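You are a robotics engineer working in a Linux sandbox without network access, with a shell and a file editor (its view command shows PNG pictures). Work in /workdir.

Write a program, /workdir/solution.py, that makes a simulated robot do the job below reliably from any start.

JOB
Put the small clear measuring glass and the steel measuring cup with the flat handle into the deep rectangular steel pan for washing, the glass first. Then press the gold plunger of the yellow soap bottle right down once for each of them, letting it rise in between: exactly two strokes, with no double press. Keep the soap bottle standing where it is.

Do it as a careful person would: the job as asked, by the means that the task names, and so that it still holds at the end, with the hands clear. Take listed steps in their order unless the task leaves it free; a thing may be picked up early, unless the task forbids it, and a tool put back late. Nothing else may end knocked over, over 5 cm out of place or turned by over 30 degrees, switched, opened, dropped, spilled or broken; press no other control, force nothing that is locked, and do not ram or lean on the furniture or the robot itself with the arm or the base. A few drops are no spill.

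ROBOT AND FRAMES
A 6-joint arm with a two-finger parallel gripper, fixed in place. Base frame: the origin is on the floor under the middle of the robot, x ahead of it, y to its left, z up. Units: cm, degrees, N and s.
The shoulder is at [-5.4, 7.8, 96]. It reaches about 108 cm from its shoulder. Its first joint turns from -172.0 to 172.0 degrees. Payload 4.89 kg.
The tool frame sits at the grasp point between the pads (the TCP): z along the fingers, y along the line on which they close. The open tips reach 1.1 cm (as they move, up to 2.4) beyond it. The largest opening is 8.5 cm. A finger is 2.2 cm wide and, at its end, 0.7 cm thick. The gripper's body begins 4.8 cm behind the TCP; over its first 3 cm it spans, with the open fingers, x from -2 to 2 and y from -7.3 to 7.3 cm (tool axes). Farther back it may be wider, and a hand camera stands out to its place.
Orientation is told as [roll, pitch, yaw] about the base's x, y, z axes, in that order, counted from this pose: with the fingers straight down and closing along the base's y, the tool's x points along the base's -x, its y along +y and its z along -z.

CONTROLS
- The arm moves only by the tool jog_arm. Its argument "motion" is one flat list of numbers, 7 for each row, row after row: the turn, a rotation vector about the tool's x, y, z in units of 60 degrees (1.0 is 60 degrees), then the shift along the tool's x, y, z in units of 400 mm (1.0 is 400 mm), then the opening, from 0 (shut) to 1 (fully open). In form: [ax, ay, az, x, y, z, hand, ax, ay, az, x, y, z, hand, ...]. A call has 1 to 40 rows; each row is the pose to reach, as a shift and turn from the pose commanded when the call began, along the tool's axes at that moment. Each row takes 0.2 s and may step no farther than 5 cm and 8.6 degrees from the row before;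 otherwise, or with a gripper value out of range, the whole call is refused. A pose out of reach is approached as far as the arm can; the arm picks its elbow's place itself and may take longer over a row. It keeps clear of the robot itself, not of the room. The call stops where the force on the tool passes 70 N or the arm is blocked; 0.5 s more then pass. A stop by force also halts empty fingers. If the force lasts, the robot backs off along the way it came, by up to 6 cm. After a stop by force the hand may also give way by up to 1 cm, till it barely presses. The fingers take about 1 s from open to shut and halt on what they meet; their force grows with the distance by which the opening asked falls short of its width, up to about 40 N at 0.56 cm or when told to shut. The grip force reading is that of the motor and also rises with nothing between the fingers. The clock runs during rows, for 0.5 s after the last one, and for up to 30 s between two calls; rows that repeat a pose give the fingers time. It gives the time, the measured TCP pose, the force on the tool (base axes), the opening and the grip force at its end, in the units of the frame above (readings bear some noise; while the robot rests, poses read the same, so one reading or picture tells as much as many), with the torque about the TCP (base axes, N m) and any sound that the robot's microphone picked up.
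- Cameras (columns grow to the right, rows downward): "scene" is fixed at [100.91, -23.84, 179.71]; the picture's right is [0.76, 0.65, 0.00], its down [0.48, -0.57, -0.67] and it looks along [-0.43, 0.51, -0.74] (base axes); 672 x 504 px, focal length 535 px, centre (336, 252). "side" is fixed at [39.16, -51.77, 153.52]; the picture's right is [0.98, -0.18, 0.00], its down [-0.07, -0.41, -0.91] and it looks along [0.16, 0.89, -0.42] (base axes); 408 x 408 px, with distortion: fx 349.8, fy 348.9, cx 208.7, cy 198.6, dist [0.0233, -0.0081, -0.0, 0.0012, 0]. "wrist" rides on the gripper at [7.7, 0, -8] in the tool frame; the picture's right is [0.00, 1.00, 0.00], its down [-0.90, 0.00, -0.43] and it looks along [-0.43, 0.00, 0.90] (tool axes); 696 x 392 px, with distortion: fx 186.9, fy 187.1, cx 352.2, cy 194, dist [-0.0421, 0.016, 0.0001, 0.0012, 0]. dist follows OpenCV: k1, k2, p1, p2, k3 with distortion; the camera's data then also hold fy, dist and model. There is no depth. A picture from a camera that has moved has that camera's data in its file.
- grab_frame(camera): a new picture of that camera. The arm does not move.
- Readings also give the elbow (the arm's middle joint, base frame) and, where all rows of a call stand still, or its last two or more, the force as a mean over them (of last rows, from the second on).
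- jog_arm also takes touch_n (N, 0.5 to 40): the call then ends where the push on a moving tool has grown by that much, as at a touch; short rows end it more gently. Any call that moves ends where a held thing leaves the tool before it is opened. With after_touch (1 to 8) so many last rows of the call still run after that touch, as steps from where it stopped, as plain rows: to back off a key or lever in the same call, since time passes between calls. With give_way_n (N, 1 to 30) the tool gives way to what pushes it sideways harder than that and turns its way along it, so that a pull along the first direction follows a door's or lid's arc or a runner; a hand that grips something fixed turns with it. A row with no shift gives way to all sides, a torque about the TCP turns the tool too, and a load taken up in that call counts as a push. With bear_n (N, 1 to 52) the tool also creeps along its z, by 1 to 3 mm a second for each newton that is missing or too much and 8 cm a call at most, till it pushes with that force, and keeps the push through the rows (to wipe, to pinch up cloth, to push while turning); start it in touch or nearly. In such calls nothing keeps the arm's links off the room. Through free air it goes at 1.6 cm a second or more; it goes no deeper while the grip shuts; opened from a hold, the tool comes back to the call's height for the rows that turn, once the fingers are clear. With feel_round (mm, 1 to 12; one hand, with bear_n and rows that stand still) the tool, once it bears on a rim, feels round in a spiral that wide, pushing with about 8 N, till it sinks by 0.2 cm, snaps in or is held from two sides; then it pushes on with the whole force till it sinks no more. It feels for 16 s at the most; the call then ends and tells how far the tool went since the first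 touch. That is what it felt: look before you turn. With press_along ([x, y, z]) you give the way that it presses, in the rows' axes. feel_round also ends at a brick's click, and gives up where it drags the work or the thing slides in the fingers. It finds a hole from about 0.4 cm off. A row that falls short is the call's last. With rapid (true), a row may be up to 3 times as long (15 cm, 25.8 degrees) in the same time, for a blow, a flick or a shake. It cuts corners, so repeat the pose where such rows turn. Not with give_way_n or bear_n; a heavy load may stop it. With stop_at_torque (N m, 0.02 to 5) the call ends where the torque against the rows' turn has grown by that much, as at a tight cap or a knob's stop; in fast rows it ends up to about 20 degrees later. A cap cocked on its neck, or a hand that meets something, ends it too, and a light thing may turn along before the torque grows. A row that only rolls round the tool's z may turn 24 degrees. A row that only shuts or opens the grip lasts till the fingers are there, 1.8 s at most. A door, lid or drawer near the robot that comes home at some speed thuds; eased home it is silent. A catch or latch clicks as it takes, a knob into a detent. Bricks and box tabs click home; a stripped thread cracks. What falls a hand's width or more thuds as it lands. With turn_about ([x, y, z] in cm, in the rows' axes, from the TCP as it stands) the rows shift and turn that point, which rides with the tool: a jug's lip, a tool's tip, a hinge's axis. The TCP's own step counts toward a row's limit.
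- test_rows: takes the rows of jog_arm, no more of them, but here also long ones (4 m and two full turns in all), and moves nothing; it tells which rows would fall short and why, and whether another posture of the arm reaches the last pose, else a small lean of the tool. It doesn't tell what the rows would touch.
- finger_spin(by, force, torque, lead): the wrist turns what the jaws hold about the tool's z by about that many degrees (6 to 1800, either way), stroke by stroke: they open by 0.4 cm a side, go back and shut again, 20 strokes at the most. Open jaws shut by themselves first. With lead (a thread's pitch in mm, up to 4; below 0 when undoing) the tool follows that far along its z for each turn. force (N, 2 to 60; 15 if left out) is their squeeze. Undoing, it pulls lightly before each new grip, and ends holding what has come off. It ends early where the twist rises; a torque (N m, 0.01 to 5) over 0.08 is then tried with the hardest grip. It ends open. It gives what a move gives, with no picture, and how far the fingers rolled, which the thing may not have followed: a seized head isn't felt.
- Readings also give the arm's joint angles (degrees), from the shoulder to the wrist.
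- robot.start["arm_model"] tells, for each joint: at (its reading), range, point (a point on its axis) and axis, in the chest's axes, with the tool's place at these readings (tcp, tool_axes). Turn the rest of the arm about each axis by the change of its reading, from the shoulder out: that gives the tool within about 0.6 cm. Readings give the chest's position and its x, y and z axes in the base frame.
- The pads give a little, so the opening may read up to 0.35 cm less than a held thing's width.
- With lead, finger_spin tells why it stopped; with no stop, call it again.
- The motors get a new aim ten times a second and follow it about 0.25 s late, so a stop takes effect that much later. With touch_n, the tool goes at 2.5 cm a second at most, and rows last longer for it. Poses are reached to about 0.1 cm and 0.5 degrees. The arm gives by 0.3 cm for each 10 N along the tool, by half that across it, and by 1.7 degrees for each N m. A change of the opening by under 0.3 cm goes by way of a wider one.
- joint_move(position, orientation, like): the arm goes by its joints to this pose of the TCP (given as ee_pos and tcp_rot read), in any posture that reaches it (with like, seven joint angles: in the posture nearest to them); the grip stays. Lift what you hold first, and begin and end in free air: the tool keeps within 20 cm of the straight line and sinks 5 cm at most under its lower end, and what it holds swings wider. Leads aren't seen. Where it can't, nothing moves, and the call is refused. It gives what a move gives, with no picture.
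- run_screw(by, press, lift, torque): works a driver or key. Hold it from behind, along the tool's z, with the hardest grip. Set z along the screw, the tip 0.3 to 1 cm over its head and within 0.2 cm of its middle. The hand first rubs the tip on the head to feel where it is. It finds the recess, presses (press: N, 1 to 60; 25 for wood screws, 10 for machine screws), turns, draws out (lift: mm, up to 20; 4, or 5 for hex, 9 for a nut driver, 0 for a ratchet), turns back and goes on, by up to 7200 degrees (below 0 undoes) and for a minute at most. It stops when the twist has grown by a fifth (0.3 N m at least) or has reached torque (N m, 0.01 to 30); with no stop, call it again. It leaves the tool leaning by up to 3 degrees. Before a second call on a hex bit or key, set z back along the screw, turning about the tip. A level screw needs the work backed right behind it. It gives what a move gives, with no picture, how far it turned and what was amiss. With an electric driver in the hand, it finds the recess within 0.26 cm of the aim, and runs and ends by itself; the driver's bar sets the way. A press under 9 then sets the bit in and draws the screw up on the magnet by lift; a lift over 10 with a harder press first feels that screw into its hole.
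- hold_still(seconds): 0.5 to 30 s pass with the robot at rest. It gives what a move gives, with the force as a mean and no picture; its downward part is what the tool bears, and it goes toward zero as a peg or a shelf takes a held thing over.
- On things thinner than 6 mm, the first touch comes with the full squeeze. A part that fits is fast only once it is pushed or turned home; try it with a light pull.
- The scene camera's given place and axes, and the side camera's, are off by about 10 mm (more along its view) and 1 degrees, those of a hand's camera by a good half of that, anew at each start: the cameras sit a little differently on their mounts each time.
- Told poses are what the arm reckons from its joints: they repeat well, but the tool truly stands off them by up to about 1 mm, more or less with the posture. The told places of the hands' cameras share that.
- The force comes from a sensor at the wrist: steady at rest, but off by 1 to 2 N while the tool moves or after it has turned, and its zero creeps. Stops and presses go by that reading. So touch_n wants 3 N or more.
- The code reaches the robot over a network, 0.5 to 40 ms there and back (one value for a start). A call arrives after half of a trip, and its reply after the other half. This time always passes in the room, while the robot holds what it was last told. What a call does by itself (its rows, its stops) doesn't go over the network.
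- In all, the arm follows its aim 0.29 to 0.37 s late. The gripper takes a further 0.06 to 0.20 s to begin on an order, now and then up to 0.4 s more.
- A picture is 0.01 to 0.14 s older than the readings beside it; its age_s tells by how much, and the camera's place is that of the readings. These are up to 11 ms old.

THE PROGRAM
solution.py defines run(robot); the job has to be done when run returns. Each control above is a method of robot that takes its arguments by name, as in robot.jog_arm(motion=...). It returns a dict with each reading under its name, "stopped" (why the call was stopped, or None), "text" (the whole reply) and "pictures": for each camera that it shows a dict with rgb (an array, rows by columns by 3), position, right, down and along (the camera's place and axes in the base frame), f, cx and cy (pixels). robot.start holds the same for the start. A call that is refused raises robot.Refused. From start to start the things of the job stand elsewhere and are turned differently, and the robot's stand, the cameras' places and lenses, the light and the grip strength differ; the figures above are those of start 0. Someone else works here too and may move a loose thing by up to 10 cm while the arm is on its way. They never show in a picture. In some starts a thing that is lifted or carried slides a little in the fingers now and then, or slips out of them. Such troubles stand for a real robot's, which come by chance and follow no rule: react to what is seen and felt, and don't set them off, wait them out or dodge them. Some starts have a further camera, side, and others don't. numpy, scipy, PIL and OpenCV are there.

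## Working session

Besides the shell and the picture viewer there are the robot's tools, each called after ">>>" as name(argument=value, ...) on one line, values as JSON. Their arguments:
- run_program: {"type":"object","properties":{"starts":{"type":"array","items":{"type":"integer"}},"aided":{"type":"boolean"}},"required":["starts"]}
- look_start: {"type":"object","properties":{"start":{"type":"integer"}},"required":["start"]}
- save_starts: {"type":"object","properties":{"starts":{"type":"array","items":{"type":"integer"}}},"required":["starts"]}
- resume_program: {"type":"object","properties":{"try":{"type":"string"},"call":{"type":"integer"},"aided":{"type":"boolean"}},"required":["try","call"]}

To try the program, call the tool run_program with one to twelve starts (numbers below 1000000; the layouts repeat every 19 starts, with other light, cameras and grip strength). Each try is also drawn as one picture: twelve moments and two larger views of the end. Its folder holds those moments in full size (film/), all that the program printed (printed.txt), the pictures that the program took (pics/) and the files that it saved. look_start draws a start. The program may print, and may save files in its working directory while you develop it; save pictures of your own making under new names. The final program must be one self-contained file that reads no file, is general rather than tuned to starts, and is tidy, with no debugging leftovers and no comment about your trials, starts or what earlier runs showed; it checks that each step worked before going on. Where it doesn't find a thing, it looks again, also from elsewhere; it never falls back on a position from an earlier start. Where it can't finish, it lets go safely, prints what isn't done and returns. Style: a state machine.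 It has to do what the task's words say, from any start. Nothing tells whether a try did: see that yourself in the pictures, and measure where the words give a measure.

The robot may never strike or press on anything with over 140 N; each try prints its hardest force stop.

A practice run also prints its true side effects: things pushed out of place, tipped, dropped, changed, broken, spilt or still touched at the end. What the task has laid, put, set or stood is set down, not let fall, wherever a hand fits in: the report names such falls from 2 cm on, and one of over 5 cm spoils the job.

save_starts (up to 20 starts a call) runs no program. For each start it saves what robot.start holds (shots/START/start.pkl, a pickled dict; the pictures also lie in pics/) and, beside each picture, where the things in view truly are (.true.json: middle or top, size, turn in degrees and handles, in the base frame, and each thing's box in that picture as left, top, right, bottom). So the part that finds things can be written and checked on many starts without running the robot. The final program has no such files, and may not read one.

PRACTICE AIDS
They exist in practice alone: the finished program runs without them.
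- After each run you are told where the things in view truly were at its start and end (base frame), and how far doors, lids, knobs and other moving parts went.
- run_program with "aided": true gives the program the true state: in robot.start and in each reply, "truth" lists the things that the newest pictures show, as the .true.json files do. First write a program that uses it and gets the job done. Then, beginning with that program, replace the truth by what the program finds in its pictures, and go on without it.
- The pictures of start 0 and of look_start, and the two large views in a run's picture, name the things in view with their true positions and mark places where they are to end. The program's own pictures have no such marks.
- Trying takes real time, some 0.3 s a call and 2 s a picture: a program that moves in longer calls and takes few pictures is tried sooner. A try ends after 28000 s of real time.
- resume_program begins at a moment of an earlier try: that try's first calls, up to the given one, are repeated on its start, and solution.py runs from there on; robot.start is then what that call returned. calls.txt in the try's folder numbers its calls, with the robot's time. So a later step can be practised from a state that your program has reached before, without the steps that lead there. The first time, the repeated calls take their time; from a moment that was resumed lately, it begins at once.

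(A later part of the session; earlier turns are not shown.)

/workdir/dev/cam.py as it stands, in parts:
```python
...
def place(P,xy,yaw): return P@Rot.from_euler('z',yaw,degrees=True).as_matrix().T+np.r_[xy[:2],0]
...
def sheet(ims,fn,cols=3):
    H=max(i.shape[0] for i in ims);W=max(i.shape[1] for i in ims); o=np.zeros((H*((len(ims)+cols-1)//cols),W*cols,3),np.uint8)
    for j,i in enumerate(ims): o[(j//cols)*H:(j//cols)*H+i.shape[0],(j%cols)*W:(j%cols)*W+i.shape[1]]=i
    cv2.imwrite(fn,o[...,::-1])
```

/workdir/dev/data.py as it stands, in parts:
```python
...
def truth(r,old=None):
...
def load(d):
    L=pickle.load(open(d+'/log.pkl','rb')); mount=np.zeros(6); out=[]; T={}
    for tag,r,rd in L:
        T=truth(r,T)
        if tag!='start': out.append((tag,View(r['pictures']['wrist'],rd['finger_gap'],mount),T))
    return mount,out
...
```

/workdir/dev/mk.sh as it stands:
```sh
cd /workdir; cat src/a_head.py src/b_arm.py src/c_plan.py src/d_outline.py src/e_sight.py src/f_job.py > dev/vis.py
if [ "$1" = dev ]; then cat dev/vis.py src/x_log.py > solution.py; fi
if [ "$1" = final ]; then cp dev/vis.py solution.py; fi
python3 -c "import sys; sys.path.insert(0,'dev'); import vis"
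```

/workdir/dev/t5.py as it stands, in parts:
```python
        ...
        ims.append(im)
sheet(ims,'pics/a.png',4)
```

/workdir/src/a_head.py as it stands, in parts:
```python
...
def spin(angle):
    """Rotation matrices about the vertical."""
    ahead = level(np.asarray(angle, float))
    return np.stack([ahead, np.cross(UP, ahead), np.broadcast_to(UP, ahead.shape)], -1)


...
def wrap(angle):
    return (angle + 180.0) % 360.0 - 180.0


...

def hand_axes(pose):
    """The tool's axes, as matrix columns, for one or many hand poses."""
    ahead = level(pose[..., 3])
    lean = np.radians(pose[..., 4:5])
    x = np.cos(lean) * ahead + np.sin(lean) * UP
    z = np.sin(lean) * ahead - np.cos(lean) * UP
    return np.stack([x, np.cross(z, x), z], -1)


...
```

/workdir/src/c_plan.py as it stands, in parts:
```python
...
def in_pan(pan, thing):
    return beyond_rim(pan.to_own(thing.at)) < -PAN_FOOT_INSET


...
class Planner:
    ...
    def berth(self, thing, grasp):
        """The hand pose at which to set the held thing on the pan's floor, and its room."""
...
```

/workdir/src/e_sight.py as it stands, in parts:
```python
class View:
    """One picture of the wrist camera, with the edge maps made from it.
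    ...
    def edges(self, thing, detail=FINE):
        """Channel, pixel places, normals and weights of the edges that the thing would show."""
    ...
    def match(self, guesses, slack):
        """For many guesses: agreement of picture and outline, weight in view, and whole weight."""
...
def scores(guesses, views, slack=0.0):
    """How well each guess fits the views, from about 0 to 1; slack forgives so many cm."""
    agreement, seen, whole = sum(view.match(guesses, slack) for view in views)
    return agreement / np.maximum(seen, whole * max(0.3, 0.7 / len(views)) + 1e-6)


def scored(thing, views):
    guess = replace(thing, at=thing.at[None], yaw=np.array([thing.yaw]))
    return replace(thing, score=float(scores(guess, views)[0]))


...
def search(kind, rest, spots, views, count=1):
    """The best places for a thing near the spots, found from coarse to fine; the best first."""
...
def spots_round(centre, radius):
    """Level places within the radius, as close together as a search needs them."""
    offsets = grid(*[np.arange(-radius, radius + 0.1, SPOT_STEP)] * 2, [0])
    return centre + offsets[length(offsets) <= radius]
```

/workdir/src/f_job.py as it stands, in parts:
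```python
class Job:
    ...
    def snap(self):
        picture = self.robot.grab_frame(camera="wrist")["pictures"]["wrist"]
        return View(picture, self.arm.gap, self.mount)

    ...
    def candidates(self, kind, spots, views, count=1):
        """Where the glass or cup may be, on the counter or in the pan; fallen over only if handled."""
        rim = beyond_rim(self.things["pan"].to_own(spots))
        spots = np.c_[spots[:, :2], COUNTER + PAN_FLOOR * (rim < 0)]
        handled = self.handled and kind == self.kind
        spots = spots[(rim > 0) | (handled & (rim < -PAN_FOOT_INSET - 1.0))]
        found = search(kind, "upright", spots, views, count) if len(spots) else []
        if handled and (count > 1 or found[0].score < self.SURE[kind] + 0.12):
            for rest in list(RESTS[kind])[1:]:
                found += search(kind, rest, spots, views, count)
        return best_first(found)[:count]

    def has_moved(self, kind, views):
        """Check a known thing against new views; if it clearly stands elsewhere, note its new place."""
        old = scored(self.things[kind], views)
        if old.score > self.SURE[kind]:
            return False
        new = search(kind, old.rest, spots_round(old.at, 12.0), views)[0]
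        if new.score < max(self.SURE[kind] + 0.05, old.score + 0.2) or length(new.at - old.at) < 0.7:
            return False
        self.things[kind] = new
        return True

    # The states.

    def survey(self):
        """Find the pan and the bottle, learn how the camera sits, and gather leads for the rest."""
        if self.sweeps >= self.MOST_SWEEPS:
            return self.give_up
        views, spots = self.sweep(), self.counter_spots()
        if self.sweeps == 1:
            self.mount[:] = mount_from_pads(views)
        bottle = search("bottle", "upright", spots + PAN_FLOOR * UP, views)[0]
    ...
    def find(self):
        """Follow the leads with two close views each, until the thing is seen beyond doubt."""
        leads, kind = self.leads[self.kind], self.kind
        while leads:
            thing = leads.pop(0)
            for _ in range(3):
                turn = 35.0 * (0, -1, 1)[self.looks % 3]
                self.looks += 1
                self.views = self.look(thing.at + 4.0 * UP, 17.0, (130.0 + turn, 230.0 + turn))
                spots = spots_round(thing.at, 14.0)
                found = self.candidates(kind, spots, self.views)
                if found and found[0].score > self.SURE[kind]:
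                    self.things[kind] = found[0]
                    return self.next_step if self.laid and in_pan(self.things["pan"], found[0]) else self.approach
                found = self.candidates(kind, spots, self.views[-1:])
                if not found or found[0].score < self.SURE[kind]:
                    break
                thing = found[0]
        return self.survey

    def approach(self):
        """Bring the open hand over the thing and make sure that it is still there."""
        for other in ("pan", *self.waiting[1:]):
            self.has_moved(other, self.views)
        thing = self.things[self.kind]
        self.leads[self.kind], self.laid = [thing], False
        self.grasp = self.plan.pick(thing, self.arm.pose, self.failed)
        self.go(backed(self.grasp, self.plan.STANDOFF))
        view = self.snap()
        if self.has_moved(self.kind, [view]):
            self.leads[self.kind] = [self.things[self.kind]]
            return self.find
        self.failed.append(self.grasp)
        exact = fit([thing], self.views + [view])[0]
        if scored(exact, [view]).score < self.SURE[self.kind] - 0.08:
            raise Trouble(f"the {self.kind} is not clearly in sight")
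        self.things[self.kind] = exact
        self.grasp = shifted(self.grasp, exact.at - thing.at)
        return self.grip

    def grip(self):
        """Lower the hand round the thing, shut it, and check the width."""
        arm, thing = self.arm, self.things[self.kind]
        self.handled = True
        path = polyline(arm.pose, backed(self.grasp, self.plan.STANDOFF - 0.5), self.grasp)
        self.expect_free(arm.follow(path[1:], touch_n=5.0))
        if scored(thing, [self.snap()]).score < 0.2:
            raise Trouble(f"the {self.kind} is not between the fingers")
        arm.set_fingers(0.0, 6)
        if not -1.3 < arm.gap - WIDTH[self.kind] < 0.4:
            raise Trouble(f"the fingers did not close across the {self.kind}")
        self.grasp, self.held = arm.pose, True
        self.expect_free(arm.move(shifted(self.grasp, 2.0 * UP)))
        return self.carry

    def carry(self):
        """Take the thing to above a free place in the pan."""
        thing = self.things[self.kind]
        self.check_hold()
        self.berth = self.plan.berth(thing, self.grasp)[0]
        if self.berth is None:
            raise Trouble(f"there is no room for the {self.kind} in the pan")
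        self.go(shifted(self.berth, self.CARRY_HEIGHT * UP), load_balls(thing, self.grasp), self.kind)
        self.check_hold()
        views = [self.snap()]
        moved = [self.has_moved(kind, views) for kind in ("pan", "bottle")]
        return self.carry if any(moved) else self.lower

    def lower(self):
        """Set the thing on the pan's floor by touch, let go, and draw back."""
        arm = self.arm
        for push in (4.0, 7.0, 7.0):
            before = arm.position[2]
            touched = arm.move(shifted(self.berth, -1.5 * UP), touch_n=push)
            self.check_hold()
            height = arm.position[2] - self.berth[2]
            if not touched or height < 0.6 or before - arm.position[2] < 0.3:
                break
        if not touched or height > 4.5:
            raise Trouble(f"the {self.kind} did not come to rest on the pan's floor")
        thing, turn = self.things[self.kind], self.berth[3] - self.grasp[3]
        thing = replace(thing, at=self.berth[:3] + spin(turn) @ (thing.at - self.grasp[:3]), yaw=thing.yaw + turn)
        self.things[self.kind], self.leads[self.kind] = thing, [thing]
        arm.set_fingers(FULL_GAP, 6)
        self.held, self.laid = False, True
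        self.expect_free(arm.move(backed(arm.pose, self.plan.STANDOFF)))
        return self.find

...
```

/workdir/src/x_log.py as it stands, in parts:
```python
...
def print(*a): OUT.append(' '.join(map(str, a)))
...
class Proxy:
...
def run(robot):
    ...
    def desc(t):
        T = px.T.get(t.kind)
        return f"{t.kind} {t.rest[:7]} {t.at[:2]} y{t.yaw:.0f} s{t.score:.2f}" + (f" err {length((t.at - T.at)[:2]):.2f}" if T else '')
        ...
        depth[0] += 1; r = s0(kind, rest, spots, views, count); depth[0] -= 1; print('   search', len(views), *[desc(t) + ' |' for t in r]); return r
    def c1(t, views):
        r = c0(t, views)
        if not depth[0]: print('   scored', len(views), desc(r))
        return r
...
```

>>> run_program(starts=[11,12], aided=true)

```text
start 11: the program ran to its end; ended at 196 s after 85 calls; force stops 0; side effects: none; picture: runs/008_start11/film.png
truly, at the start (base frame, cm): measuring glass middle [93.9, -9.7, 98.2], turned 96.0 degrees; steel pan middle [57.3, 44.6, 99.0], turned -45.0 degrees; measuring cup middle [78.6, 26.4, 96.6], turned 45.0 degrees; soap pump middle [68.2, 41.1, 110.8], slid to -0.0 (shut 0.0, open 1.2)
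truly, at the end (base frame, cm): measuring glass middle [56.2, 52.0, 98.6], turned 106.0 degrees; steel pan middle [57.3, 44.6, 99.0], turned -45.0 degrees; measuring cup middle [57.8, 43.4, 97.0], turned 51.0 degrees; soap pump middle [68.1, 41.1, 110.8], slid to -0.0 (shut 0.0, open 1.2); soap bottle middle [68.9, 41.4, 101.3], turned -45.0 degrees; front right hob knob middle [96.0, 35.0, 95.6], turned to 0.0 degrees (shut 0.0, open 240.0); butter dish middle [95.1, 55.7, 96.8], turned -45.0 degrees; front left hob knob middle [101.7, 40.5, 95.6], turned to 0.0 degrees (shut 0.0, open 240.0)
truly, parts that move: soap pump slides from 0 (shut) to 12 (open) mm: -0 at the start, -0 to 12 on the way, -0 at the end; front right hob knob turns from 0 (shut) to 240 (open) degrees: 0 at the start, 0 to 0 on the way, 0 at the end; front left hob knob turns from 0 (shut) to 240 (open) degrees: 0 at the start, 0 to 0 on the way, 0 at the end; rear left hob knob turns from 0 (shut) to 240 (open) degrees: 0 at the start, 0 to 0 on the way, 0 at the end
su fi ap gr ca lo fi ne fi ap gr ca lo fi ne ai pr pr wi re | Done.

start 12: the program ran to its end; ended at 239 s after 102 calls; force stops 0; side effects: none; picture: runs/008_start12/film.png
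truly, at the start (base frame, cm): measuring glass middle [94.2, 22.9, 98.2], turned -97.0 degrees; steel pan middle [54.6, 47.6, 99.0], turned -45.0 degrees; measuring cup middle [70.9, 25.6, 96.6], turned 156.0 degrees; soap pump middle [65.5, 44.2, 110.8], slid to -0.0 (shut 0.0, open 1.2)
truly, at the end (base frame, cm): measuring glass middle [54.5, 53.8, 98.6], turned -62.0 degrees; steel pan middle [54.6, 47.6, 99.0], turned -45.0 degrees; measuring cup middle [50.7, 46.6, 97.0], turned 162.0 degrees; soap pump middle [65.5, 44.1, 110.8], slid to -0.0 (shut 0.0, open 1.2); soap bottle middle [66.3, 44.4, 101.3], turned -45.0 degrees
truly, parts that move: soap pump slides from 0 (shut) to 12 (open) mm: -0 at the start, -0 to 12 on the way, -0 at the end; front right hob knob turns from 0 (shut) to 240 (open) degrees: 0 at the start, 0 to 0 on the way, 0 at the end; front left hob knob turns from 0 (shut) to 240 (open) degrees: 0 at the start, 0 to 0 on the way, 0 at the end; rear left hob knob turns from 0 (shut) to 240 (open) degrees: 0 at the start, 0 to 0 on the way, 0 at the end; utensil drawer slides from 0 (shut) to 340 (open) mm: 0 at the start, 0 to 0 on the way, 0 at the end; kitchen scale tare button slides from 0 (shut) to 2 (open) mm: -0 at the start, -0 to -0 on the way, -0 at the end
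su fi ap fi ap gr re fi ap gr ca lo fi ne fi ap gr ca lo fi ne ai pr pr wi re | Setback in grip: the glass is not between the fingers Done.
```

```bash
cd /workdir && cut -c1-170 runs/008_start12/out.txt
```

```text
survey 0.0 [ 38.8   1.5 135.4 180.1   0. ] gap 8.53 pic 0
   search 4 bottle upright [66.54 44.08] y0 s0.84 err 0.40 |
   search 4 pan upright [54.92 47.46] y135 s0.67 err 0.35 |
   scored 7 pan upright [54.65 47.49] y135 s0.79 err 0.12
   scored 7 bottle upright [66.3  44.27] y1 s0.85 err 0.13
   search 4 glass upright [94.31 22.47] y-1 s0.36 err 0.44 | glass upright [78.01 80.91] y-3 s0.29 err 60.23 | glass upright [34.82 92.96] y-1 s0.25 err 91.84 |
   search 4 cup upright [74.74 23.59] y155 s0.63 err 0.27 | cup upright [45.63 76.17] y142 s0.54 err 59.96 |
find 32.9 [ 55.   47.4 123.  110.    0. ] gap 8.53 pic 7
   search 2 glass upright [94.08 22.83] y0 s0.46 err 0.13 |
approach 49.8 [ 90.9  16.5 113.5 240.1 -24. ] gap 8.53 pic 9
   scored 2 pan upright [54.65 47.49] y135 s0.55 err 0.12
   scored 2 cup upright [74.74 23.59] y155 s0.68 err 0.27
      truth glass [94.2 22.9 94. ] -> [100.2  20.7  94. ] d 6.4 yaw -97.0 tilt 0
   scored 1 glass upright [94.08 22.83] y0 s0.02 err 6.48
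   search 1 glass upright [100.28  20.43] y0 s0.45 err 0.29 |
find 52.9 [ 92.9  22.  106.6 220.3 -15.9] gap 8.53 pic 10
   search 2 glass upright [100.24  20.56] y-0 s0.44 err 0.15 |
approach 65.6 [ 94.5  13.5 112.5  49.9  32.2] gap 8.53 pic 12
   scored 2 pan upright [54.65 47.49] y135 s0.01 err 0.12
   search 2 pan upright [61.02 37.06] y31 s0.18 err 12.34 |
   scored 2 cup upright [74.74 23.59] y155 s0.57 err 0.27
   scored 1 glass upright [100.24  20.56] y-0 s0.73 err 0.15
   scored 3 glass upright [100.23  20.53] y-0 s0.53 err 0.17
   scored 1 glass upright [100.23  20.53] y-0 s0.73 err 0.17
grip 69.0 [ 97.9  19.2 106.   29.9  32.1] gap 8.53 pic 13
   scored 1 glass upright [100.23  20.53] y-0 s0.13 err 0.17
Setback in grip: the glass is not between the fingers
recover 73.0 [101.1  21.  100.   29.9  31.8] gap 8.53 pic 14
find 77.0 [ 97.9  19.2 106.   30.3  31.7] gap 8.53 pic 14
   search 2 glass upright [100.18  20.51] y-0 s0.49 err 0.19 |
   search 2 glass lying [96.36 33.2 ] y132 s0.40 err 13.08 |
approach 97.3 [ 92.4  25.  112.4 329.8  31.7] gap 8.53 pic 16
   scored 2 pan upright [54.65 47.49] y135 s0.00 err 0.12
   search 2 pan upright [41.6  46.44] y-5 s0.00 err 13.05 |
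   scored 2 cup upright [74.74 23.59] y155 s0.03 err 0.27
   search 2 cup upright [78.72 24.66] y23 s0.27 err 3.93 |
   scored 1 glass upright [100.18  20.51] y-0 s0.73 err 0.19
   scored 3 glass upright [100.21  20.5 ] y-1 s0.55 err 0.20
   scored 1 glass upright [100.21  20.5 ] y-1 s0.74 err 0.20
grip 102.1 [ 97.5  21.  106.  349.8  32.2] gap 8.53 pic 17
   scored 1 glass upright [100.21  20.5 ] y-1 s0.33 err 0.20
carry 111.2 [101.2  20.4 102.  349.8  32.1] gap 5.72 pic 18
      truth glass [100.2  20.7  94. ] -> [ 54.5  53.8 105.7] d 57.6 yaw -61.0 tilt 1
   scored 1 pan upright [54.65 47.49] y135 s0.55 err 0.12
   scored 1 bottle upright [66.3  44.27] y1 s0.81 err 0.13
lower 120.5 [ 55.6  54.2 113.8 380.2  32.4] gap 5.65 pic 19
    stop 126.1 [55.56, 54.24, 102.48] [0.4, 0.0, 0.4] 5.65 stopped in row 5: the force on the tool changed by as much as was aske 
    stop 127.2 [55.55, 54.24, 102.46] [-0.2, 0.0, 0.9] 5.65 stopped in row 1: the force on the tool changed by as much as was aske 
find 132.1 [ 52.   53.  108.4 380.1  32.3] gap 8.53 pic 19
      truth glass [ 54.5  53.8 105.7] -> [54.4 53.8 94.4] d 11.3 yaw -62.0 tilt 0
   search 2 glass upright [54.45 53.72] y-0 s0.78 err 0.10 |
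next_step 143.9 [ 54.7  53.9 115.4 179.9   0.1] gap 8.53 pic 21
find 143.9 [ 54.7  53.9 115.4 179.9   0.1] gap 8.53 pic 21
   search 2 cup upright [74.62 23.86] y153 s0.67 err 0.26 |
approach 153.5 [ 74.8  23.6 115.  110.5  -0.2] gap 8.53 pic 23
   scored 2 pan upright [54.65 47.49] y135 s0.61 err 0.12
   scored 1 cup upright [74.62 23.86] y153 s0.62 err 0.26
   scored 3 cup upright [74.64 23.86] y154 s0.65 err 0.24
   scored 1 cup upright [74.64 23.86] y154 s0.65 err 0.24
grip 157.9 [ 74.7  23.9 103.3 122.6   0.1] gap 8.53 pic 24
   scored 1 cup upright [74.64 23.86] y154 s0.23 err 0.24
carry 165.8 [ 74.6  23.8  98.3 123.1   0. ] gap 7.85 pic 25
      truth cup [74.87 23.83 94.  ] -> [ 54.66  45.33 107.9 ] d 32.6 yaw 163.0 tilt 1
   scored 1 pan upright [54.65 47.49] y135 s0.32 err 0.12
   search 1 pan upright [57.36 44.84] y135 s0.41 err 3.90 |
   scored 1 bottle upright [66.3  44.27] y1 s0.00 err 0.13
   search 1 bottle upright [66.93 53.45] y-2 s0.64 err 9.07 |
lower 172.0 [ 54.6  45.3 110.3 130.3   0.2] gap 7.85 pic 26
    stop 178.7 [54.74, 45.31, 96.74] [0.4, 0.1, 0.6] 7.85 stopped in row 7: the force on the tool changed by as much as was aske 
find 182.6 [ 54.8  45.3 103.7 129.8   0.1] gap 8.53 pic 26
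      truth cup [ 54.66  45.33 107.9 ] -> [54.84 45.36 94.4 ] d 13.5 yaw 162.0 tilt 0
   search 2 cup upright [54.5  45.11] y161 s0.72 err 0.41 |
next_step 193.5 [ 54.7  45.4 115.4 309.9   0. ] gap 8.53 pic 28
aim 193.5 [ 54.7  45.4 115.4 309.9   0. ] gap 8.53 pic 28
   search 2 bottle upright [66.27 44.35] y-0 s0.83 err 0.06 |
press 207.4 [ 66.3  44.3 118.  150.1  -0.2] gap 0.0 pic 30
   scored 1 bottle upright [66.27 44.35] y-0 s0.77 err 0.06
    rest 114.86 [-0.9, -0.1, 0.3]
    rest 112.66 [0.7, 0.1, 13.1]
    rest 112.66 [0.7, 0.6, 16.9]
    rest 112.65 [0.8, 0.5, 20.7]
    rest 116.75 [0.0, -0.1, -0.2]
press 222.6 [ 66.3  44.5 116.8 150.1   0.2] gap 0.0 pic 31
   scored 1 bottle upright [66.27 44.35] y-0 s0.68 err 0.06
    rest 114.9 [0.0, 0.2, -0.2]
    rest 112.65 [0.4, 0.4, 12.2]
    rest 112.64 [0.4, 1.2, 17.3]
    rest 112.63 [0.3, 1.0, 20.8]
    rest 116.75 [0.1, -0.3, -0.6]
withdraw 237.7 [ 66.3  44.3 116.8 150.1  -0. ] gap 0.0 pic 32
report 239.1 [ 66.3  44.3 120.  150.1   0.2] gap 0.0 pic 32
Done.
```

View /workdir/runs/008_start12/film.png

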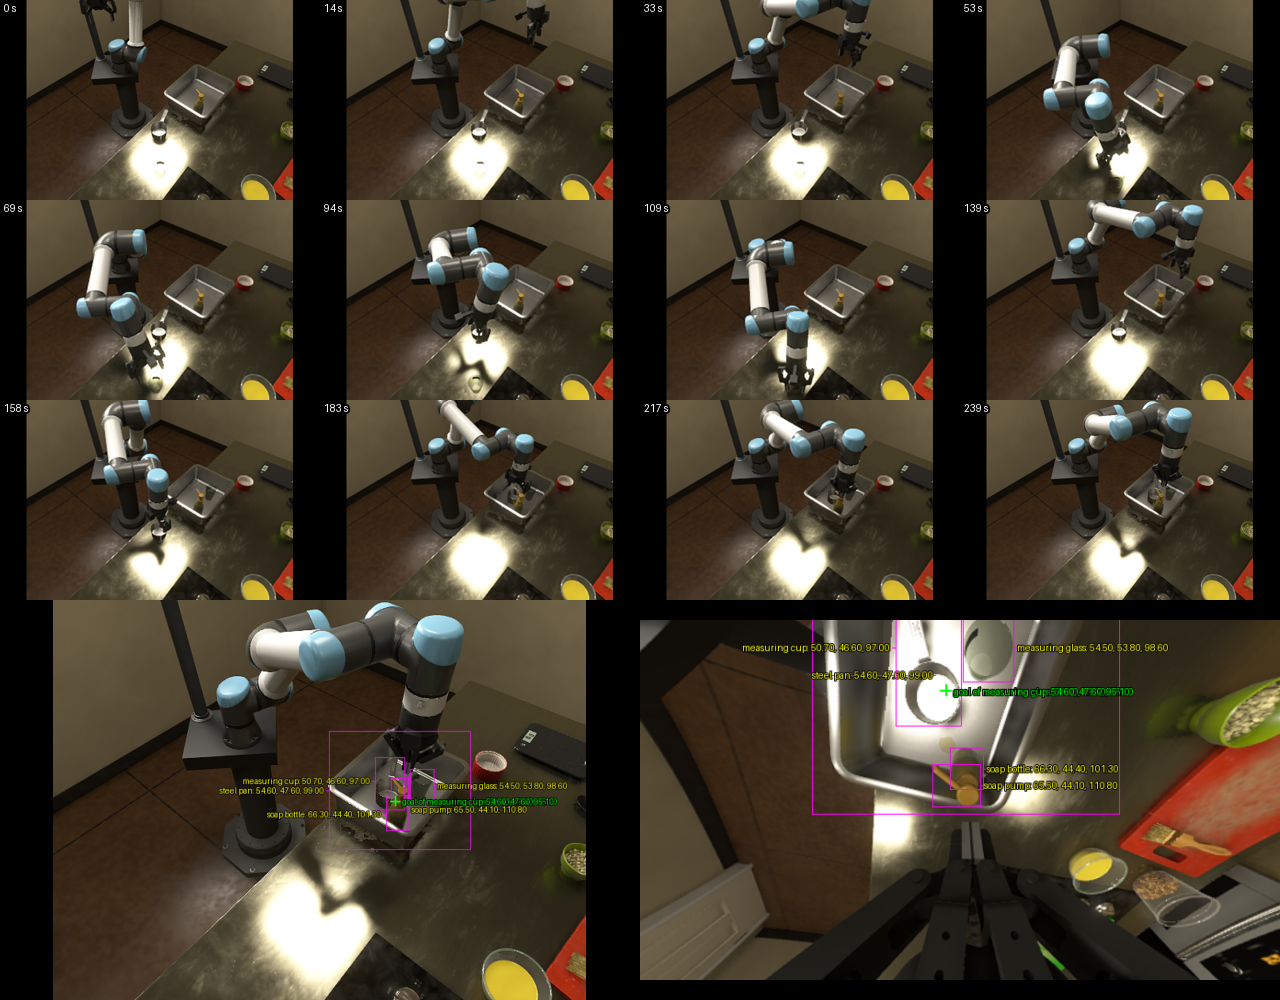

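```bash
cd /workdir && cat >> dev/data.py <<'EOF'
def load2(d):
    L=pickle.load(open(d+'/log2.pkl','rb')); mount=L[-1][3]; out=[]; T={}
    for tag,r,rd,m in L:
        T=truth(r,T); p=dict(r['pictures']['wrist']); p['rgb']=cv2.imdecode(p['rgb'],1)
        v=View(p,rd['finger_gap'],mount); v.reading=rd; out.append((tag,v,T))
    return mount,out
EOF
cat > dev/v.py <<'EOF'
from data import *
# usage: v.py run:idx[:kind] ...
ims=[]; C={}
for a in sys.argv[1:]:
    d,i,*k=a.split(':'); d=glob.glob('runs/*'+d)[-1]
    if d not in C: C[d]=load2(d)[1]
    for j in i.split(','):
        tag,v,T=C[d][int(j)]; im=(255*(v.rgb/255.)**.7).astype(np.uint8)
        for kk in k:
            for ch,p,n,w in v.edges(T[kk]):
                for q,ww in zip(p,w):
                    if ww: cv2.circle(im,tuple(np.round(q).astype(int).tolist()),0,(255,0,0),-1)
        cv2.putText(im,f'{d[5:]} {j} {tag}',(4,14),0,.5,(255,255,0)); ims.append(im)
sheet(ims,'pics/a.png',2)
EOF
python3 dev/v.py 008_start12:13,17,15:glass 008_start12:24:cup 008_start12:18,25:pan
```

```text
(no output)
```

View /workdir/pics/a.png

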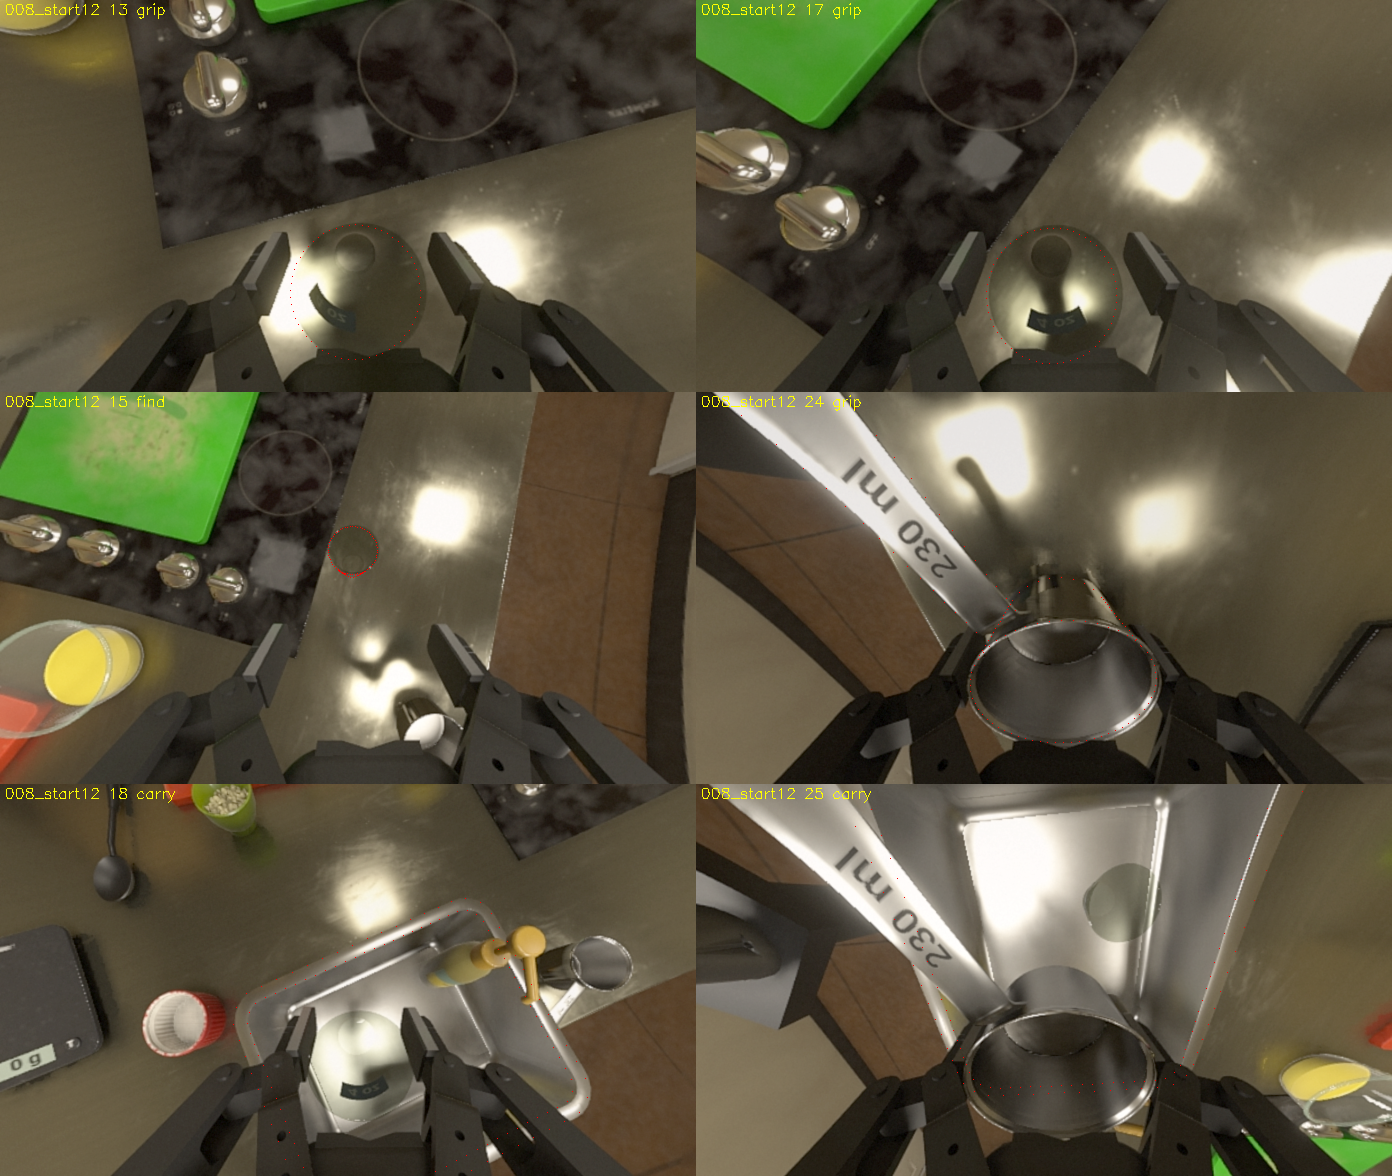

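```bash
cd /workdir && python3 - <<'EOF'
s=open('src/e_sight.py').read()
s=s.replace('''def scored(thing, views):
    guess = replace(thing, at=thing.at[None], yaw=np.array([thing.yaw]))
    return replace(thing, score=float(scores(guess, views)[0]))
''','''def one_guess(thing):
    return replace(thing, at=thing.at[None], yaw=np.array([thing.yaw]))


def scored(thing, views, slack=0.0):
    return replace(thing, score=float(scores(one_guess(thing), views, slack)[0]))


def in_sight(thing, view):
    _, seen, whole = view.match(one_guess(thing), 0.0)[:, 0]
    return seen > 0.4 * whole
''')
open('src/e_sight.py','w').write(s)
s=open('src/f_job.py').read()
s=s[:s.index('    def has_moved')]+'''    def has_moved(self, kind, views):
        """Check a known thing against new views; if it clearly stands elsewhere, note its new place."""
        views = [view for view in views if in_sight(self.things[kind], view)]
        if not views:
            return False
        old = scored(self.things[kind], views, 0.3)
        if old.score > 0.6 * self.SURE[kind]:
            return False
        new = search(kind, old.rest, spots_round(old.at, 12.0), views)[0]
        if new.score < max(self.SURE[kind], old.score + 0.25):
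            return False
        if kind == "pan":
            turn = wrap(2 * (new.yaw - old.yaw)) / 2
            for name, thing in self.things.items():
                if name != kind and in_pan(old, thing):
                    self.things[name] = carried(thing, old.at, new.at, turn)
        self.things[kind] = new
        return True

'''+s[s.index('    # The states.'):]
s=s.replace('''        views = [self.snap()]
        moved = [self.has_moved(kind, views) for kind in ("pan", "bottle")]
        return self.carry if any(moved) else self.lower''','''        return self.carry if self.has_moved("pan", [self.snap()]) else self.lower''')
s=s.replace('''        thing, turn = self.things[self.kind], self.berth[3] - self.grasp[3]
        thing = replace(thing, at=self.berth[:3] + spin(turn) @ (thing.at - self.grasp[:3]), yaw=thing.yaw + turn)
''','''        thing = carried(self.things[self.kind], self.grasp[:3], self.berth[:3], self.berth[3] - self.grasp[3])
''')
s=s.replace('''                spots = spots_round(thing.at, 14.0)
''','''                self.has_moved("pan", self.views)
                spots = spots_round(thing.at, 14.0)
''').replace('''for other in ("pan", *self.waiting[1:]):''','''for other in self.waiting[1:]:''')
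s=s.replace("scored(thing, [self.snap()]).score < 0.2:","scored(thing, [self.snap()], 0.4).score < 0.12:")
s=s.replace('''                found += search(kind, rest, spots, views, count)
''','''                found += [replace(thing, score=thing.score - 0.06)
                          for thing in search(kind, rest, spots, views, count)]
''')
open('src/f_job.py','w').write(s)
s=open('src/a_head.py').read()
s=s.replace('''def hand_axes(''','''def carried(thing, start, end, turn):
    """The thing, moved along with a point that goes from start to end and turns about the vertical."""
    return replace(thing, at=end + spin(turn) @ (thing.at - start), yaw=thing.yaw + turn)


def hand_axes(''')
open('src/a_head.py','w').write(s)
s=open('src/x_log.py').read()
s=s.replace("def c1(t, views):\n        r = c0(t, views)","def c1(t, views, *a):\n        r = c0(t, views, *a)").replace("print('   scored', len(views), desc(r))","print('   scored', len(views), *a, desc(r))")
open('src/x_log.py','w').write(s)
EOF
sh dev/mk.sh dev
```

```text
(no output)
```

>>> run_program(starts=[13,14,15,16,17,18,21,25], aided=true)

```text
start 13: the program ran to its end; ended at 251 s after 107 calls; force stops 0; side effects: none; picture: runs/009_start13/film.png
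truly, at the start (base frame, cm): measuring glass middle [70.0, 23.9, 98.2], turned 121.0 degrees; steel pan middle [56.5, 52.4, 99.0], turned -45.0 degrees; measuring cup middle [77.9, 34.2, 96.6], turned 45.0 degrees; soap pump middle [67.4, 49.0, 110.8], slid to -0.0 (shut 0.0, open 1.2)
truly, at the end (base frame, cm): measuring glass middle [55.4, 60.0, 98.6], turned 105.0 degrees; steel pan middle [56.4, 52.5, 99.0], turned -45.0 degrees; measuring cup middle [58.5, 45.2, 97.0], turned -80.0 degrees; soap pump middle [67.3, 49.0, 110.8], slid to -0.0 (shut 0.0, open 1.2); soap bottle middle [68.1, 49.3, 101.3], turned -45.0 degrees; front right hob knob middle [96.0, 42.0, 95.6], turned to 0.0 degrees (shut 0.0, open 240.0); butter dish middle [95.1, 62.8, 96.8], turned -45.0 degrees; front left hob knob middle [101.7, 47.6, 95.6], turned to 0.0 degrees (shut 0.0, open 240.0)
truly, parts that move: soap pump slides from 0 (shut) to 12 (open) mm: -0 at the start, -0 to 12 on the way, -0 at the end; front right hob knob turns from 0 (shut) to 240 (open) degrees: 0 at the start, 0 to 0 on the way, 0 at the end; front left hob knob turns from 0 (shut) to 240 (open) degrees: 0 at the start, 0 to 0 on the way, 0 at the end; utensil drawer slides from 0 (shut) to 340 (open) mm: 0 at the start, 0 to 0 on the way, 0 at the end; rear left hob knob turns from 0 (shut) to 240 (open) degrees: 0 at the start, 0 to 0 on the way, 0 at the end
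su fi ap gr ca lo fi ne fi ap fi ap gr ca re fi ap gr ca lo fi ne ai pr pr wi re | Setback in carry: there is no clear path Done.

start 14: the program ran to its end; ended at 190 s after 84 calls; force stops 0; side effects: none; picture: runs/009_start14/film.png
truly, at the start (base frame, cm): measuring glass middle [84.4, 5.3, 98.2], turned 111.0 degrees; steel pan middle [65.2, 43.7, 99.0], turned -45.0 degrees; measuring cup middle [86.6, 25.5, 96.6], turned 45.0 degrees; soap pump middle [76.1, 40.3, 110.8], slid to -0.0 (shut 0.0, open 1.2)
truly, at the end (base frame, cm): measuring glass middle [64.1, 51.2, 98.6], turned 141.0 degrees; steel pan middle [65.2, 43.7, 99.0], turned -45.0 degrees; measuring cup middle [66.3, 39.0, 97.0], turned -60.0 degrees; soap pump middle [76.0, 40.3, 110.8], slid to -0.0 (shut 0.0, open 1.2); soap bottle middle [76.8, 40.6, 101.3], turned -45.0 degrees; front right hob knob middle [99.5, 38.5, 95.6], turned to 0.0 degrees (shut 0.0, open 240.0); butter dish middle [98.7, 59.2, 96.8], turned -45.0 degrees; front left hob knob middle [105.3, 44.0, 95.6], turned to 0.0 degrees (shut 0.0, open 240.0)
truly, parts that move: soap pump slides from 0 (shut) to 12 (open) mm: -0 at the start, -0 to 12 on the way, -0 at the end; front right hob knob turns from 0 (shut) to 240 (open) degrees: 0 at the start, 0 to 0 on the way, 0 at the end; front left hob knob turns from 0 (shut) to 240 (open) degrees: 0 at the start, 0 to 0 on the way, 0 at the end; rear left hob knob turns from 0 (shut) to 240 (open) degrees: 0 at the start, 0 to 0 on the way, 0 at the end
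su fi ap gr ca lo fi ne fi ap gr ca lo fi ne ai pr pr wi re | Done.

start 15: the program ran to its end; ended at 740 s after 264 calls; force stops 0; side effects: none; picture: runs/009_start15/film.png
truly, at the start (base frame, cm): measuring glass middle [80.0, 26.6, 98.2], turned -4.0 degrees; steel pan middle [53.0, 55.9, 99.0], turned -45.0 degrees; measuring cup middle [83.3, 43.5, 96.6], turned 142.0 degrees; soap pump middle [63.9, 52.4, 110.8], slid to -0.0 (shut 0.0, open 1.2)
truly, at the end (base frame, cm): measuring glass middle [49.9, 63.3, 98.6], turned 16.0 degrees; steel pan middle [53.0, 55.9, 99.0], turned -45.0 degrees; measuring cup middle [83.3, 43.5, 96.6], turned 142.0 degrees; soap pump middle [63.9, 52.4, 110.8], slid to -0.0 (shut 0.0, open 1.2); ramekin middle [45.6, 85.2, 96.3], turned -51.0 degrees; kitchen scale tare button middle [33.8, 88.3, 95.9], slid to -0.0 (shut 0.0, open 0.2); kitchen scale middle [36.0, 98.3, 94.9], turned -45.0 degrees; soap bottle middle [64.7, 52.7, 101.3], turned -45.0 degrees; utensil drawer middle [30.1, 75.4, 78.3], slid to 0.0 (shut 0.0, open 34.0); pinch bowl middle [77.6, 82.5, 96.8], turned -45.0 degrees
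truly, parts that move: soap pump slides from 0 (shut) to 12 (open) mm: -0 at the start, -0 to -0 on the way, -0 at the end; kitchen scale tare button slides from 0 (shut) to 2 (open) mm: -0 at the start, -0 to -0 on the way, -0 at the end; front right hob knob turns from 0 (shut) to 240 (open) degrees: 0 at the start, 0 to 0 on the way, 0 at the end; front left hob knob turns from 0 (shut) to 240 (open) degrees: 0 at the start, 0 to 0 on the way, 0 at the end; rear left hob knob turns from 0 (shut) to 240 (open) degrees: 0 at the start, 0 to 0 on the way, 0 at the end; utensil drawer slides from 0 (shut) to 340 (open) mm: 0 at the start, 0 to 0 on the way, 0 at the end
su fi ap gr ca lo fi ne fi ap fi ap gr re fi ap re fi ap fi ap re fi ap gr re fi ap fi ap re fi ap fi ap fi ap gr re fi ap fi ap re fi ap gr re fi ap gr re fi ap fi ap fi ap gr re fi ap fi ap gr re fi ap fi ap fi ap gr re fi ap gr re fi ap fi ap gr gi wi re | Setback in grip: stopped in row 3: the force on the tool cha Setback in approach: the cup is not clearly in sight Setback in approach: the cup is not clearly in sight Setback in grip: stopped in row 3: the force on the tool cha Setback in approach: the cup is not clearly in sight Setback in grip: stopped in row 3: the force on the tool cha Setback in approach: the cup is not clearly in sight Setback in grip: stopped in row 3: the force on the tool cha Setback in grip: stopped in row 3: the force on the tool cha Setback in grip: stopped in row 3: the force on the tool cha Setback in grip: stopped in row 3: the force on the tool cha Setback in grip: stopped in row 3: the force on the tool cha Setback in grip: stopped in row 3: the force on the tool cha Setback in grip: stopped in row 3: the force on the tool cha Not done: the cup is not in the pan; 0 of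 the 2 soap strokes

start 16: the program ran to its end; ended at 211 s after 92 calls; force stops 0; side effects: none; picture: runs/009_start16/film.png
truly, at the start (base frame, cm): measuring glass middle [80.9, 6.1, 98.2], turned -1.0 degrees; steel pan middle [67.9, 41.0, 99.0], turned -45.0 degrees; measuring cup middle [89.2, 22.8, 96.6], turned 45.0 degrees; soap pump middle [78.8, 37.6, 110.8], slid to -0.0 (shut 0.0, open 1.2)
truly, at the end (base frame, cm): measuring glass middle [66.8, 48.4, 98.6], turned 9.0 degrees; steel pan middle [67.9, 41.0, 99.0], turned -45.0 degrees; measuring cup middle [69.6, 41.2, 97.0], turned 51.0 degrees; soap pump middle [78.7, 37.6, 110.8], slid to -0.0 (shut 0.0, open 1.2); soap bottle middle [79.5, 37.9, 101.3], turned -45.0 degrees; front right hob knob middle [99.5, 38.5, 95.6], turned to 0.0 degrees (shut 0.0, open 240.0); front left hob knob middle [105.3, 44.0, 95.6], turned to 0.0 degrees (shut 0.0, open 240.0); butter dish middle [98.7, 59.2, 96.8], turned -45.0 degrees
truly, parts that move: soap pump slides from 0 (shut) to 12 (open) mm: -0 at the start, -0 to 12 on the way, -0 at the end; front right hob knob turns from 0 (shut) to 240 (open) degrees: 0 at the start, 0 to 0 on the way, 0 at the end; front left hob knob turns from 0 (shut) to 240 (open) degrees: 0 at the start, 0 to 0 on the way, 0 at the end; rear left hob knob turns from 0 (shut) to 240 (open) degrees: 0 at the start, 0 to 0 on the way, 0 at the end
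su fi ap fi ap gr ca lo fi ne fi ap gr ca lo fi ne ai pr pr wi re | Done.

start 17: the program ran to its end; ended at 205 s after 89 calls; force stops 0; side effects: none; picture: runs/009_start17/film.png
truly, at the start (base frame, cm): measuring glass middle [87.3, -9.4, 98.2], turned 115.0 degrees; steel pan middle [47.9, 40.8, 99.0], turned -45.0 degrees; measuring cup middle [73.5, 26.1, 96.6], turned 171.0 degrees; soap pump middle [58.8, 37.3, 110.8], slid to -0.0 (shut 0.0, open 1.2)
truly, at the end (base frame, cm): measuring glass middle [46.9, 48.3, 98.6], turned -167.0 degrees; steel pan middle [47.9, 40.8, 99.0], turned -45.0 degrees; measuring cup middle [50.0, 40.4, 97.0], turned 42.0 degrees; soap pump middle [58.8, 37.3, 110.8], slid to -0.0 (shut 0.0, open 1.2); soap bottle middle [59.5, 37.6, 101.3], turned -45.0 degrees
truly, parts that move: soap pump slides from 0 (shut) to 12 (open) mm: -0 at the start, -0 to 12 on the way, -0 at the end; front right hob knob turns from 0 (shut) to 240 (open) degrees: 0 at the start, 0 to 0 on the way, 0 at the end; utensil drawer slides from 0 (shut) to 340 (open) mm: 0 at the start, 0 to 0 on the way, 0 at the end; kitchen scale tare button slides from 0 (shut) to 2 (open) mm: -0 at the start, -0 to -0 on the way, -0 at the end; front left hob knob turns from 0 (shut) to 240 (open) degrees: 0 at the start, 0 to 0 on the way, 0 at the end; rear left hob knob turns from 0 (shut) to 240 (open) degrees: 0 at the start, 0 to 0 on the way, 0 at the end
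su fi ap fi ap gr ca lo fi ne fi ap gr ca lo fi ne ai pr pr wi re | Done.

start 18: the program ran to its end; ended at 186 s after 82 calls; force stops 0; side effects: none; picture: runs/009_start18/film.png
truly, at the start (base frame, cm): measuring glass middle [79.8, 4.0, 98.2], turned 71.0 degrees; steel pan middle [55.2, 46.6, 99.0], turned -45.0 degrees; measuring cup middle [66.9, 23.2, 96.6], turned -134.0 degrees; soap pump middle [66.1, 43.2, 110.8], slid to -0.0 (shut 0.0, open 1.2)
truly, at the end (base frame, cm): measuring glass middle [54.1, 54.3, 98.6], turned 102.0 degrees; steel pan middle [55.2, 46.6, 99.0], turned -45.0 degrees; measuring cup middle [49.0, 46.1, 97.0], turned 160.0 degrees; soap pump middle [66.1, 43.2, 110.8], slid to -0.0 (shut 0.0, open 1.2); soap bottle middle [66.8, 43.4, 101.3], turned -45.0 degrees; butter dish middle [95.1, 55.7, 96.8], turned -45.0 degrees; front right hob knob middle [96.0, 35.0, 95.6], turned to 0.0 degrees (shut 0.0, open 240.0); front left hob knob middle [101.7, 40.5, 95.6], turned to 0.0 degrees (shut 0.0, open 240.0)
truly, parts that move: soap pump slides from 0 (shut) to 12 (open) mm: -0 at the start, -0 to 12 on the way, -0 at the end; front right hob knob turns from 0 (shut) to 240 (open) degrees: 0 at the start, 0 to 0 on the way, 0 at the end; front left hob knob turns from 0 (shut) to 240 (open) degrees: 0 at the start, 0 to 0 on the way, 0 at the end; utensil drawer slides from 0 (shut) to 340 (open) mm: 0 at the start, 0 to 0 on the way, 0 at the end
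su fi ap gr ca lo fi ne fi ap gr ca lo fi ne ai pr pr wi re | Done.

start 21: the program ran to its end; ended at 186 s after 82 calls; force stops 0; side effects: none; picture: runs/009_start21/film.png
truly, at the start (base frame, cm): measuring glass middle [89.5, 4.1, 98.2], turned -65.0 degrees; steel pan middle [48.3, 53.5, 99.0], turned -45.0 degrees; measuring cup middle [72.1, 26.1, 96.6], turned -76.0 degrees; soap pump middle [59.2, 50.1, 110.8], slid to -0.0 (shut 0.0, open 1.2)
truly, at the end (base frame, cm): measuring glass middle [47.2, 61.0, 98.6], turned -35.0 degrees; steel pan middle [48.3, 53.5, 99.0], turned -45.0 degrees; measuring cup middle [49.2, 48.8, 97.0], turned -41.0 degrees; soap pump middle [59.2, 50.1, 110.8], slid to -0.0 (shut 0.0, open 1.2); soap bottle middle [59.9, 50.3, 101.3], turned -45.0 degrees; pinch bowl middle [70.5, 82.5, 96.8], turned -45.0 degrees; butter dish middle [95.1, 55.7, 96.8], turned -45.0 degrees
truly, parts that move: soap pump slides from 0 (shut) to 12 (open) mm: -0 at the start, -0 to 12 on the way, -0 at the end; front right hob knob turns from 0 (shut) to 240 (open) degrees: 0 at the start, 0 to 0 on the way, 0 at the end; front left hob knob turns from 0 (shut) to 240 (open) degrees: 0 at the start, 0 to 0 on the way, 0 at the end; kitchen scale tare button slides from 0 (shut) to 2 (open) mm: -0 at the start, -0 to -0 on the way, -0 at the end; rear left hob knob turns from 0 (shut) to 240 (open) degrees: 0 at the start, 0 to 0 on the way, 0 at the end
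su fi ap gr ca lo fi ne fi ap gr ca lo fi ne ai pr pr wi re | Done.

start 25: the program ran to its end; ended at 200 s after 91 calls; force stops 0; side effects: none; picture: runs/009_start25/film.png
truly, at the start (base frame, cm): measuring glass middle [88.2, 2.3, 98.2], turned 20.0 degrees; steel pan middle [44.0, 51.1, 99.0], turned -45.0 degrees; measuring cup middle [64.1, 33.9, 96.6], turned 30.0 degrees; soap pump middle [54.9, 47.6, 110.8], slid to -0.0 (shut 0.0, open 1.2)
truly, at the end (base frame, cm): measuring glass middle [40.8, 58.6, 98.6], turned 46.0 degrees; steel pan middle [44.0, 51.1, 99.0], turned -45.0 degrees; measuring cup middle [42.0, 46.1, 97.0], turned -74.0 degrees; soap pump middle [54.9, 47.6, 110.8], slid to -0.0 (shut 0.0, open 1.2); soap bottle middle [55.6, 47.9, 101.3], turned -45.0 degrees; butter dish middle [91.6, 59.2, 96.8], turned -45.0 degrees
truly, parts that move: soap pump slides from 0 (shut) to 12 (open) mm: -0 at the start, -0 to 12 on the way, -0 at the end; front right hob knob turns from 0 (shut) to 240 (open) degrees: 0 at the start, 0 to 0 on the way, 0 at the end; front left hob knob turns from 0 (shut) to 240 (open) degrees: 0 at the start, 0 to 0 on the way, 0 at the end; kitchen scale tare button slides from 0 (shut) to 2 (open) mm: -0 at the start, -0 to -0 on the way, -0 at the end; utensil drawer slides from 0 (shut) to 340 (open) mm: 0 at the start, 0 to 0 on the way, 0 at the end
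su fi ap gr ca lo fi ne fi ap gr ca lo fi ne ai pr pr re ai pr wi re | Setback in press: the plunger is not under the fingers Done.
```

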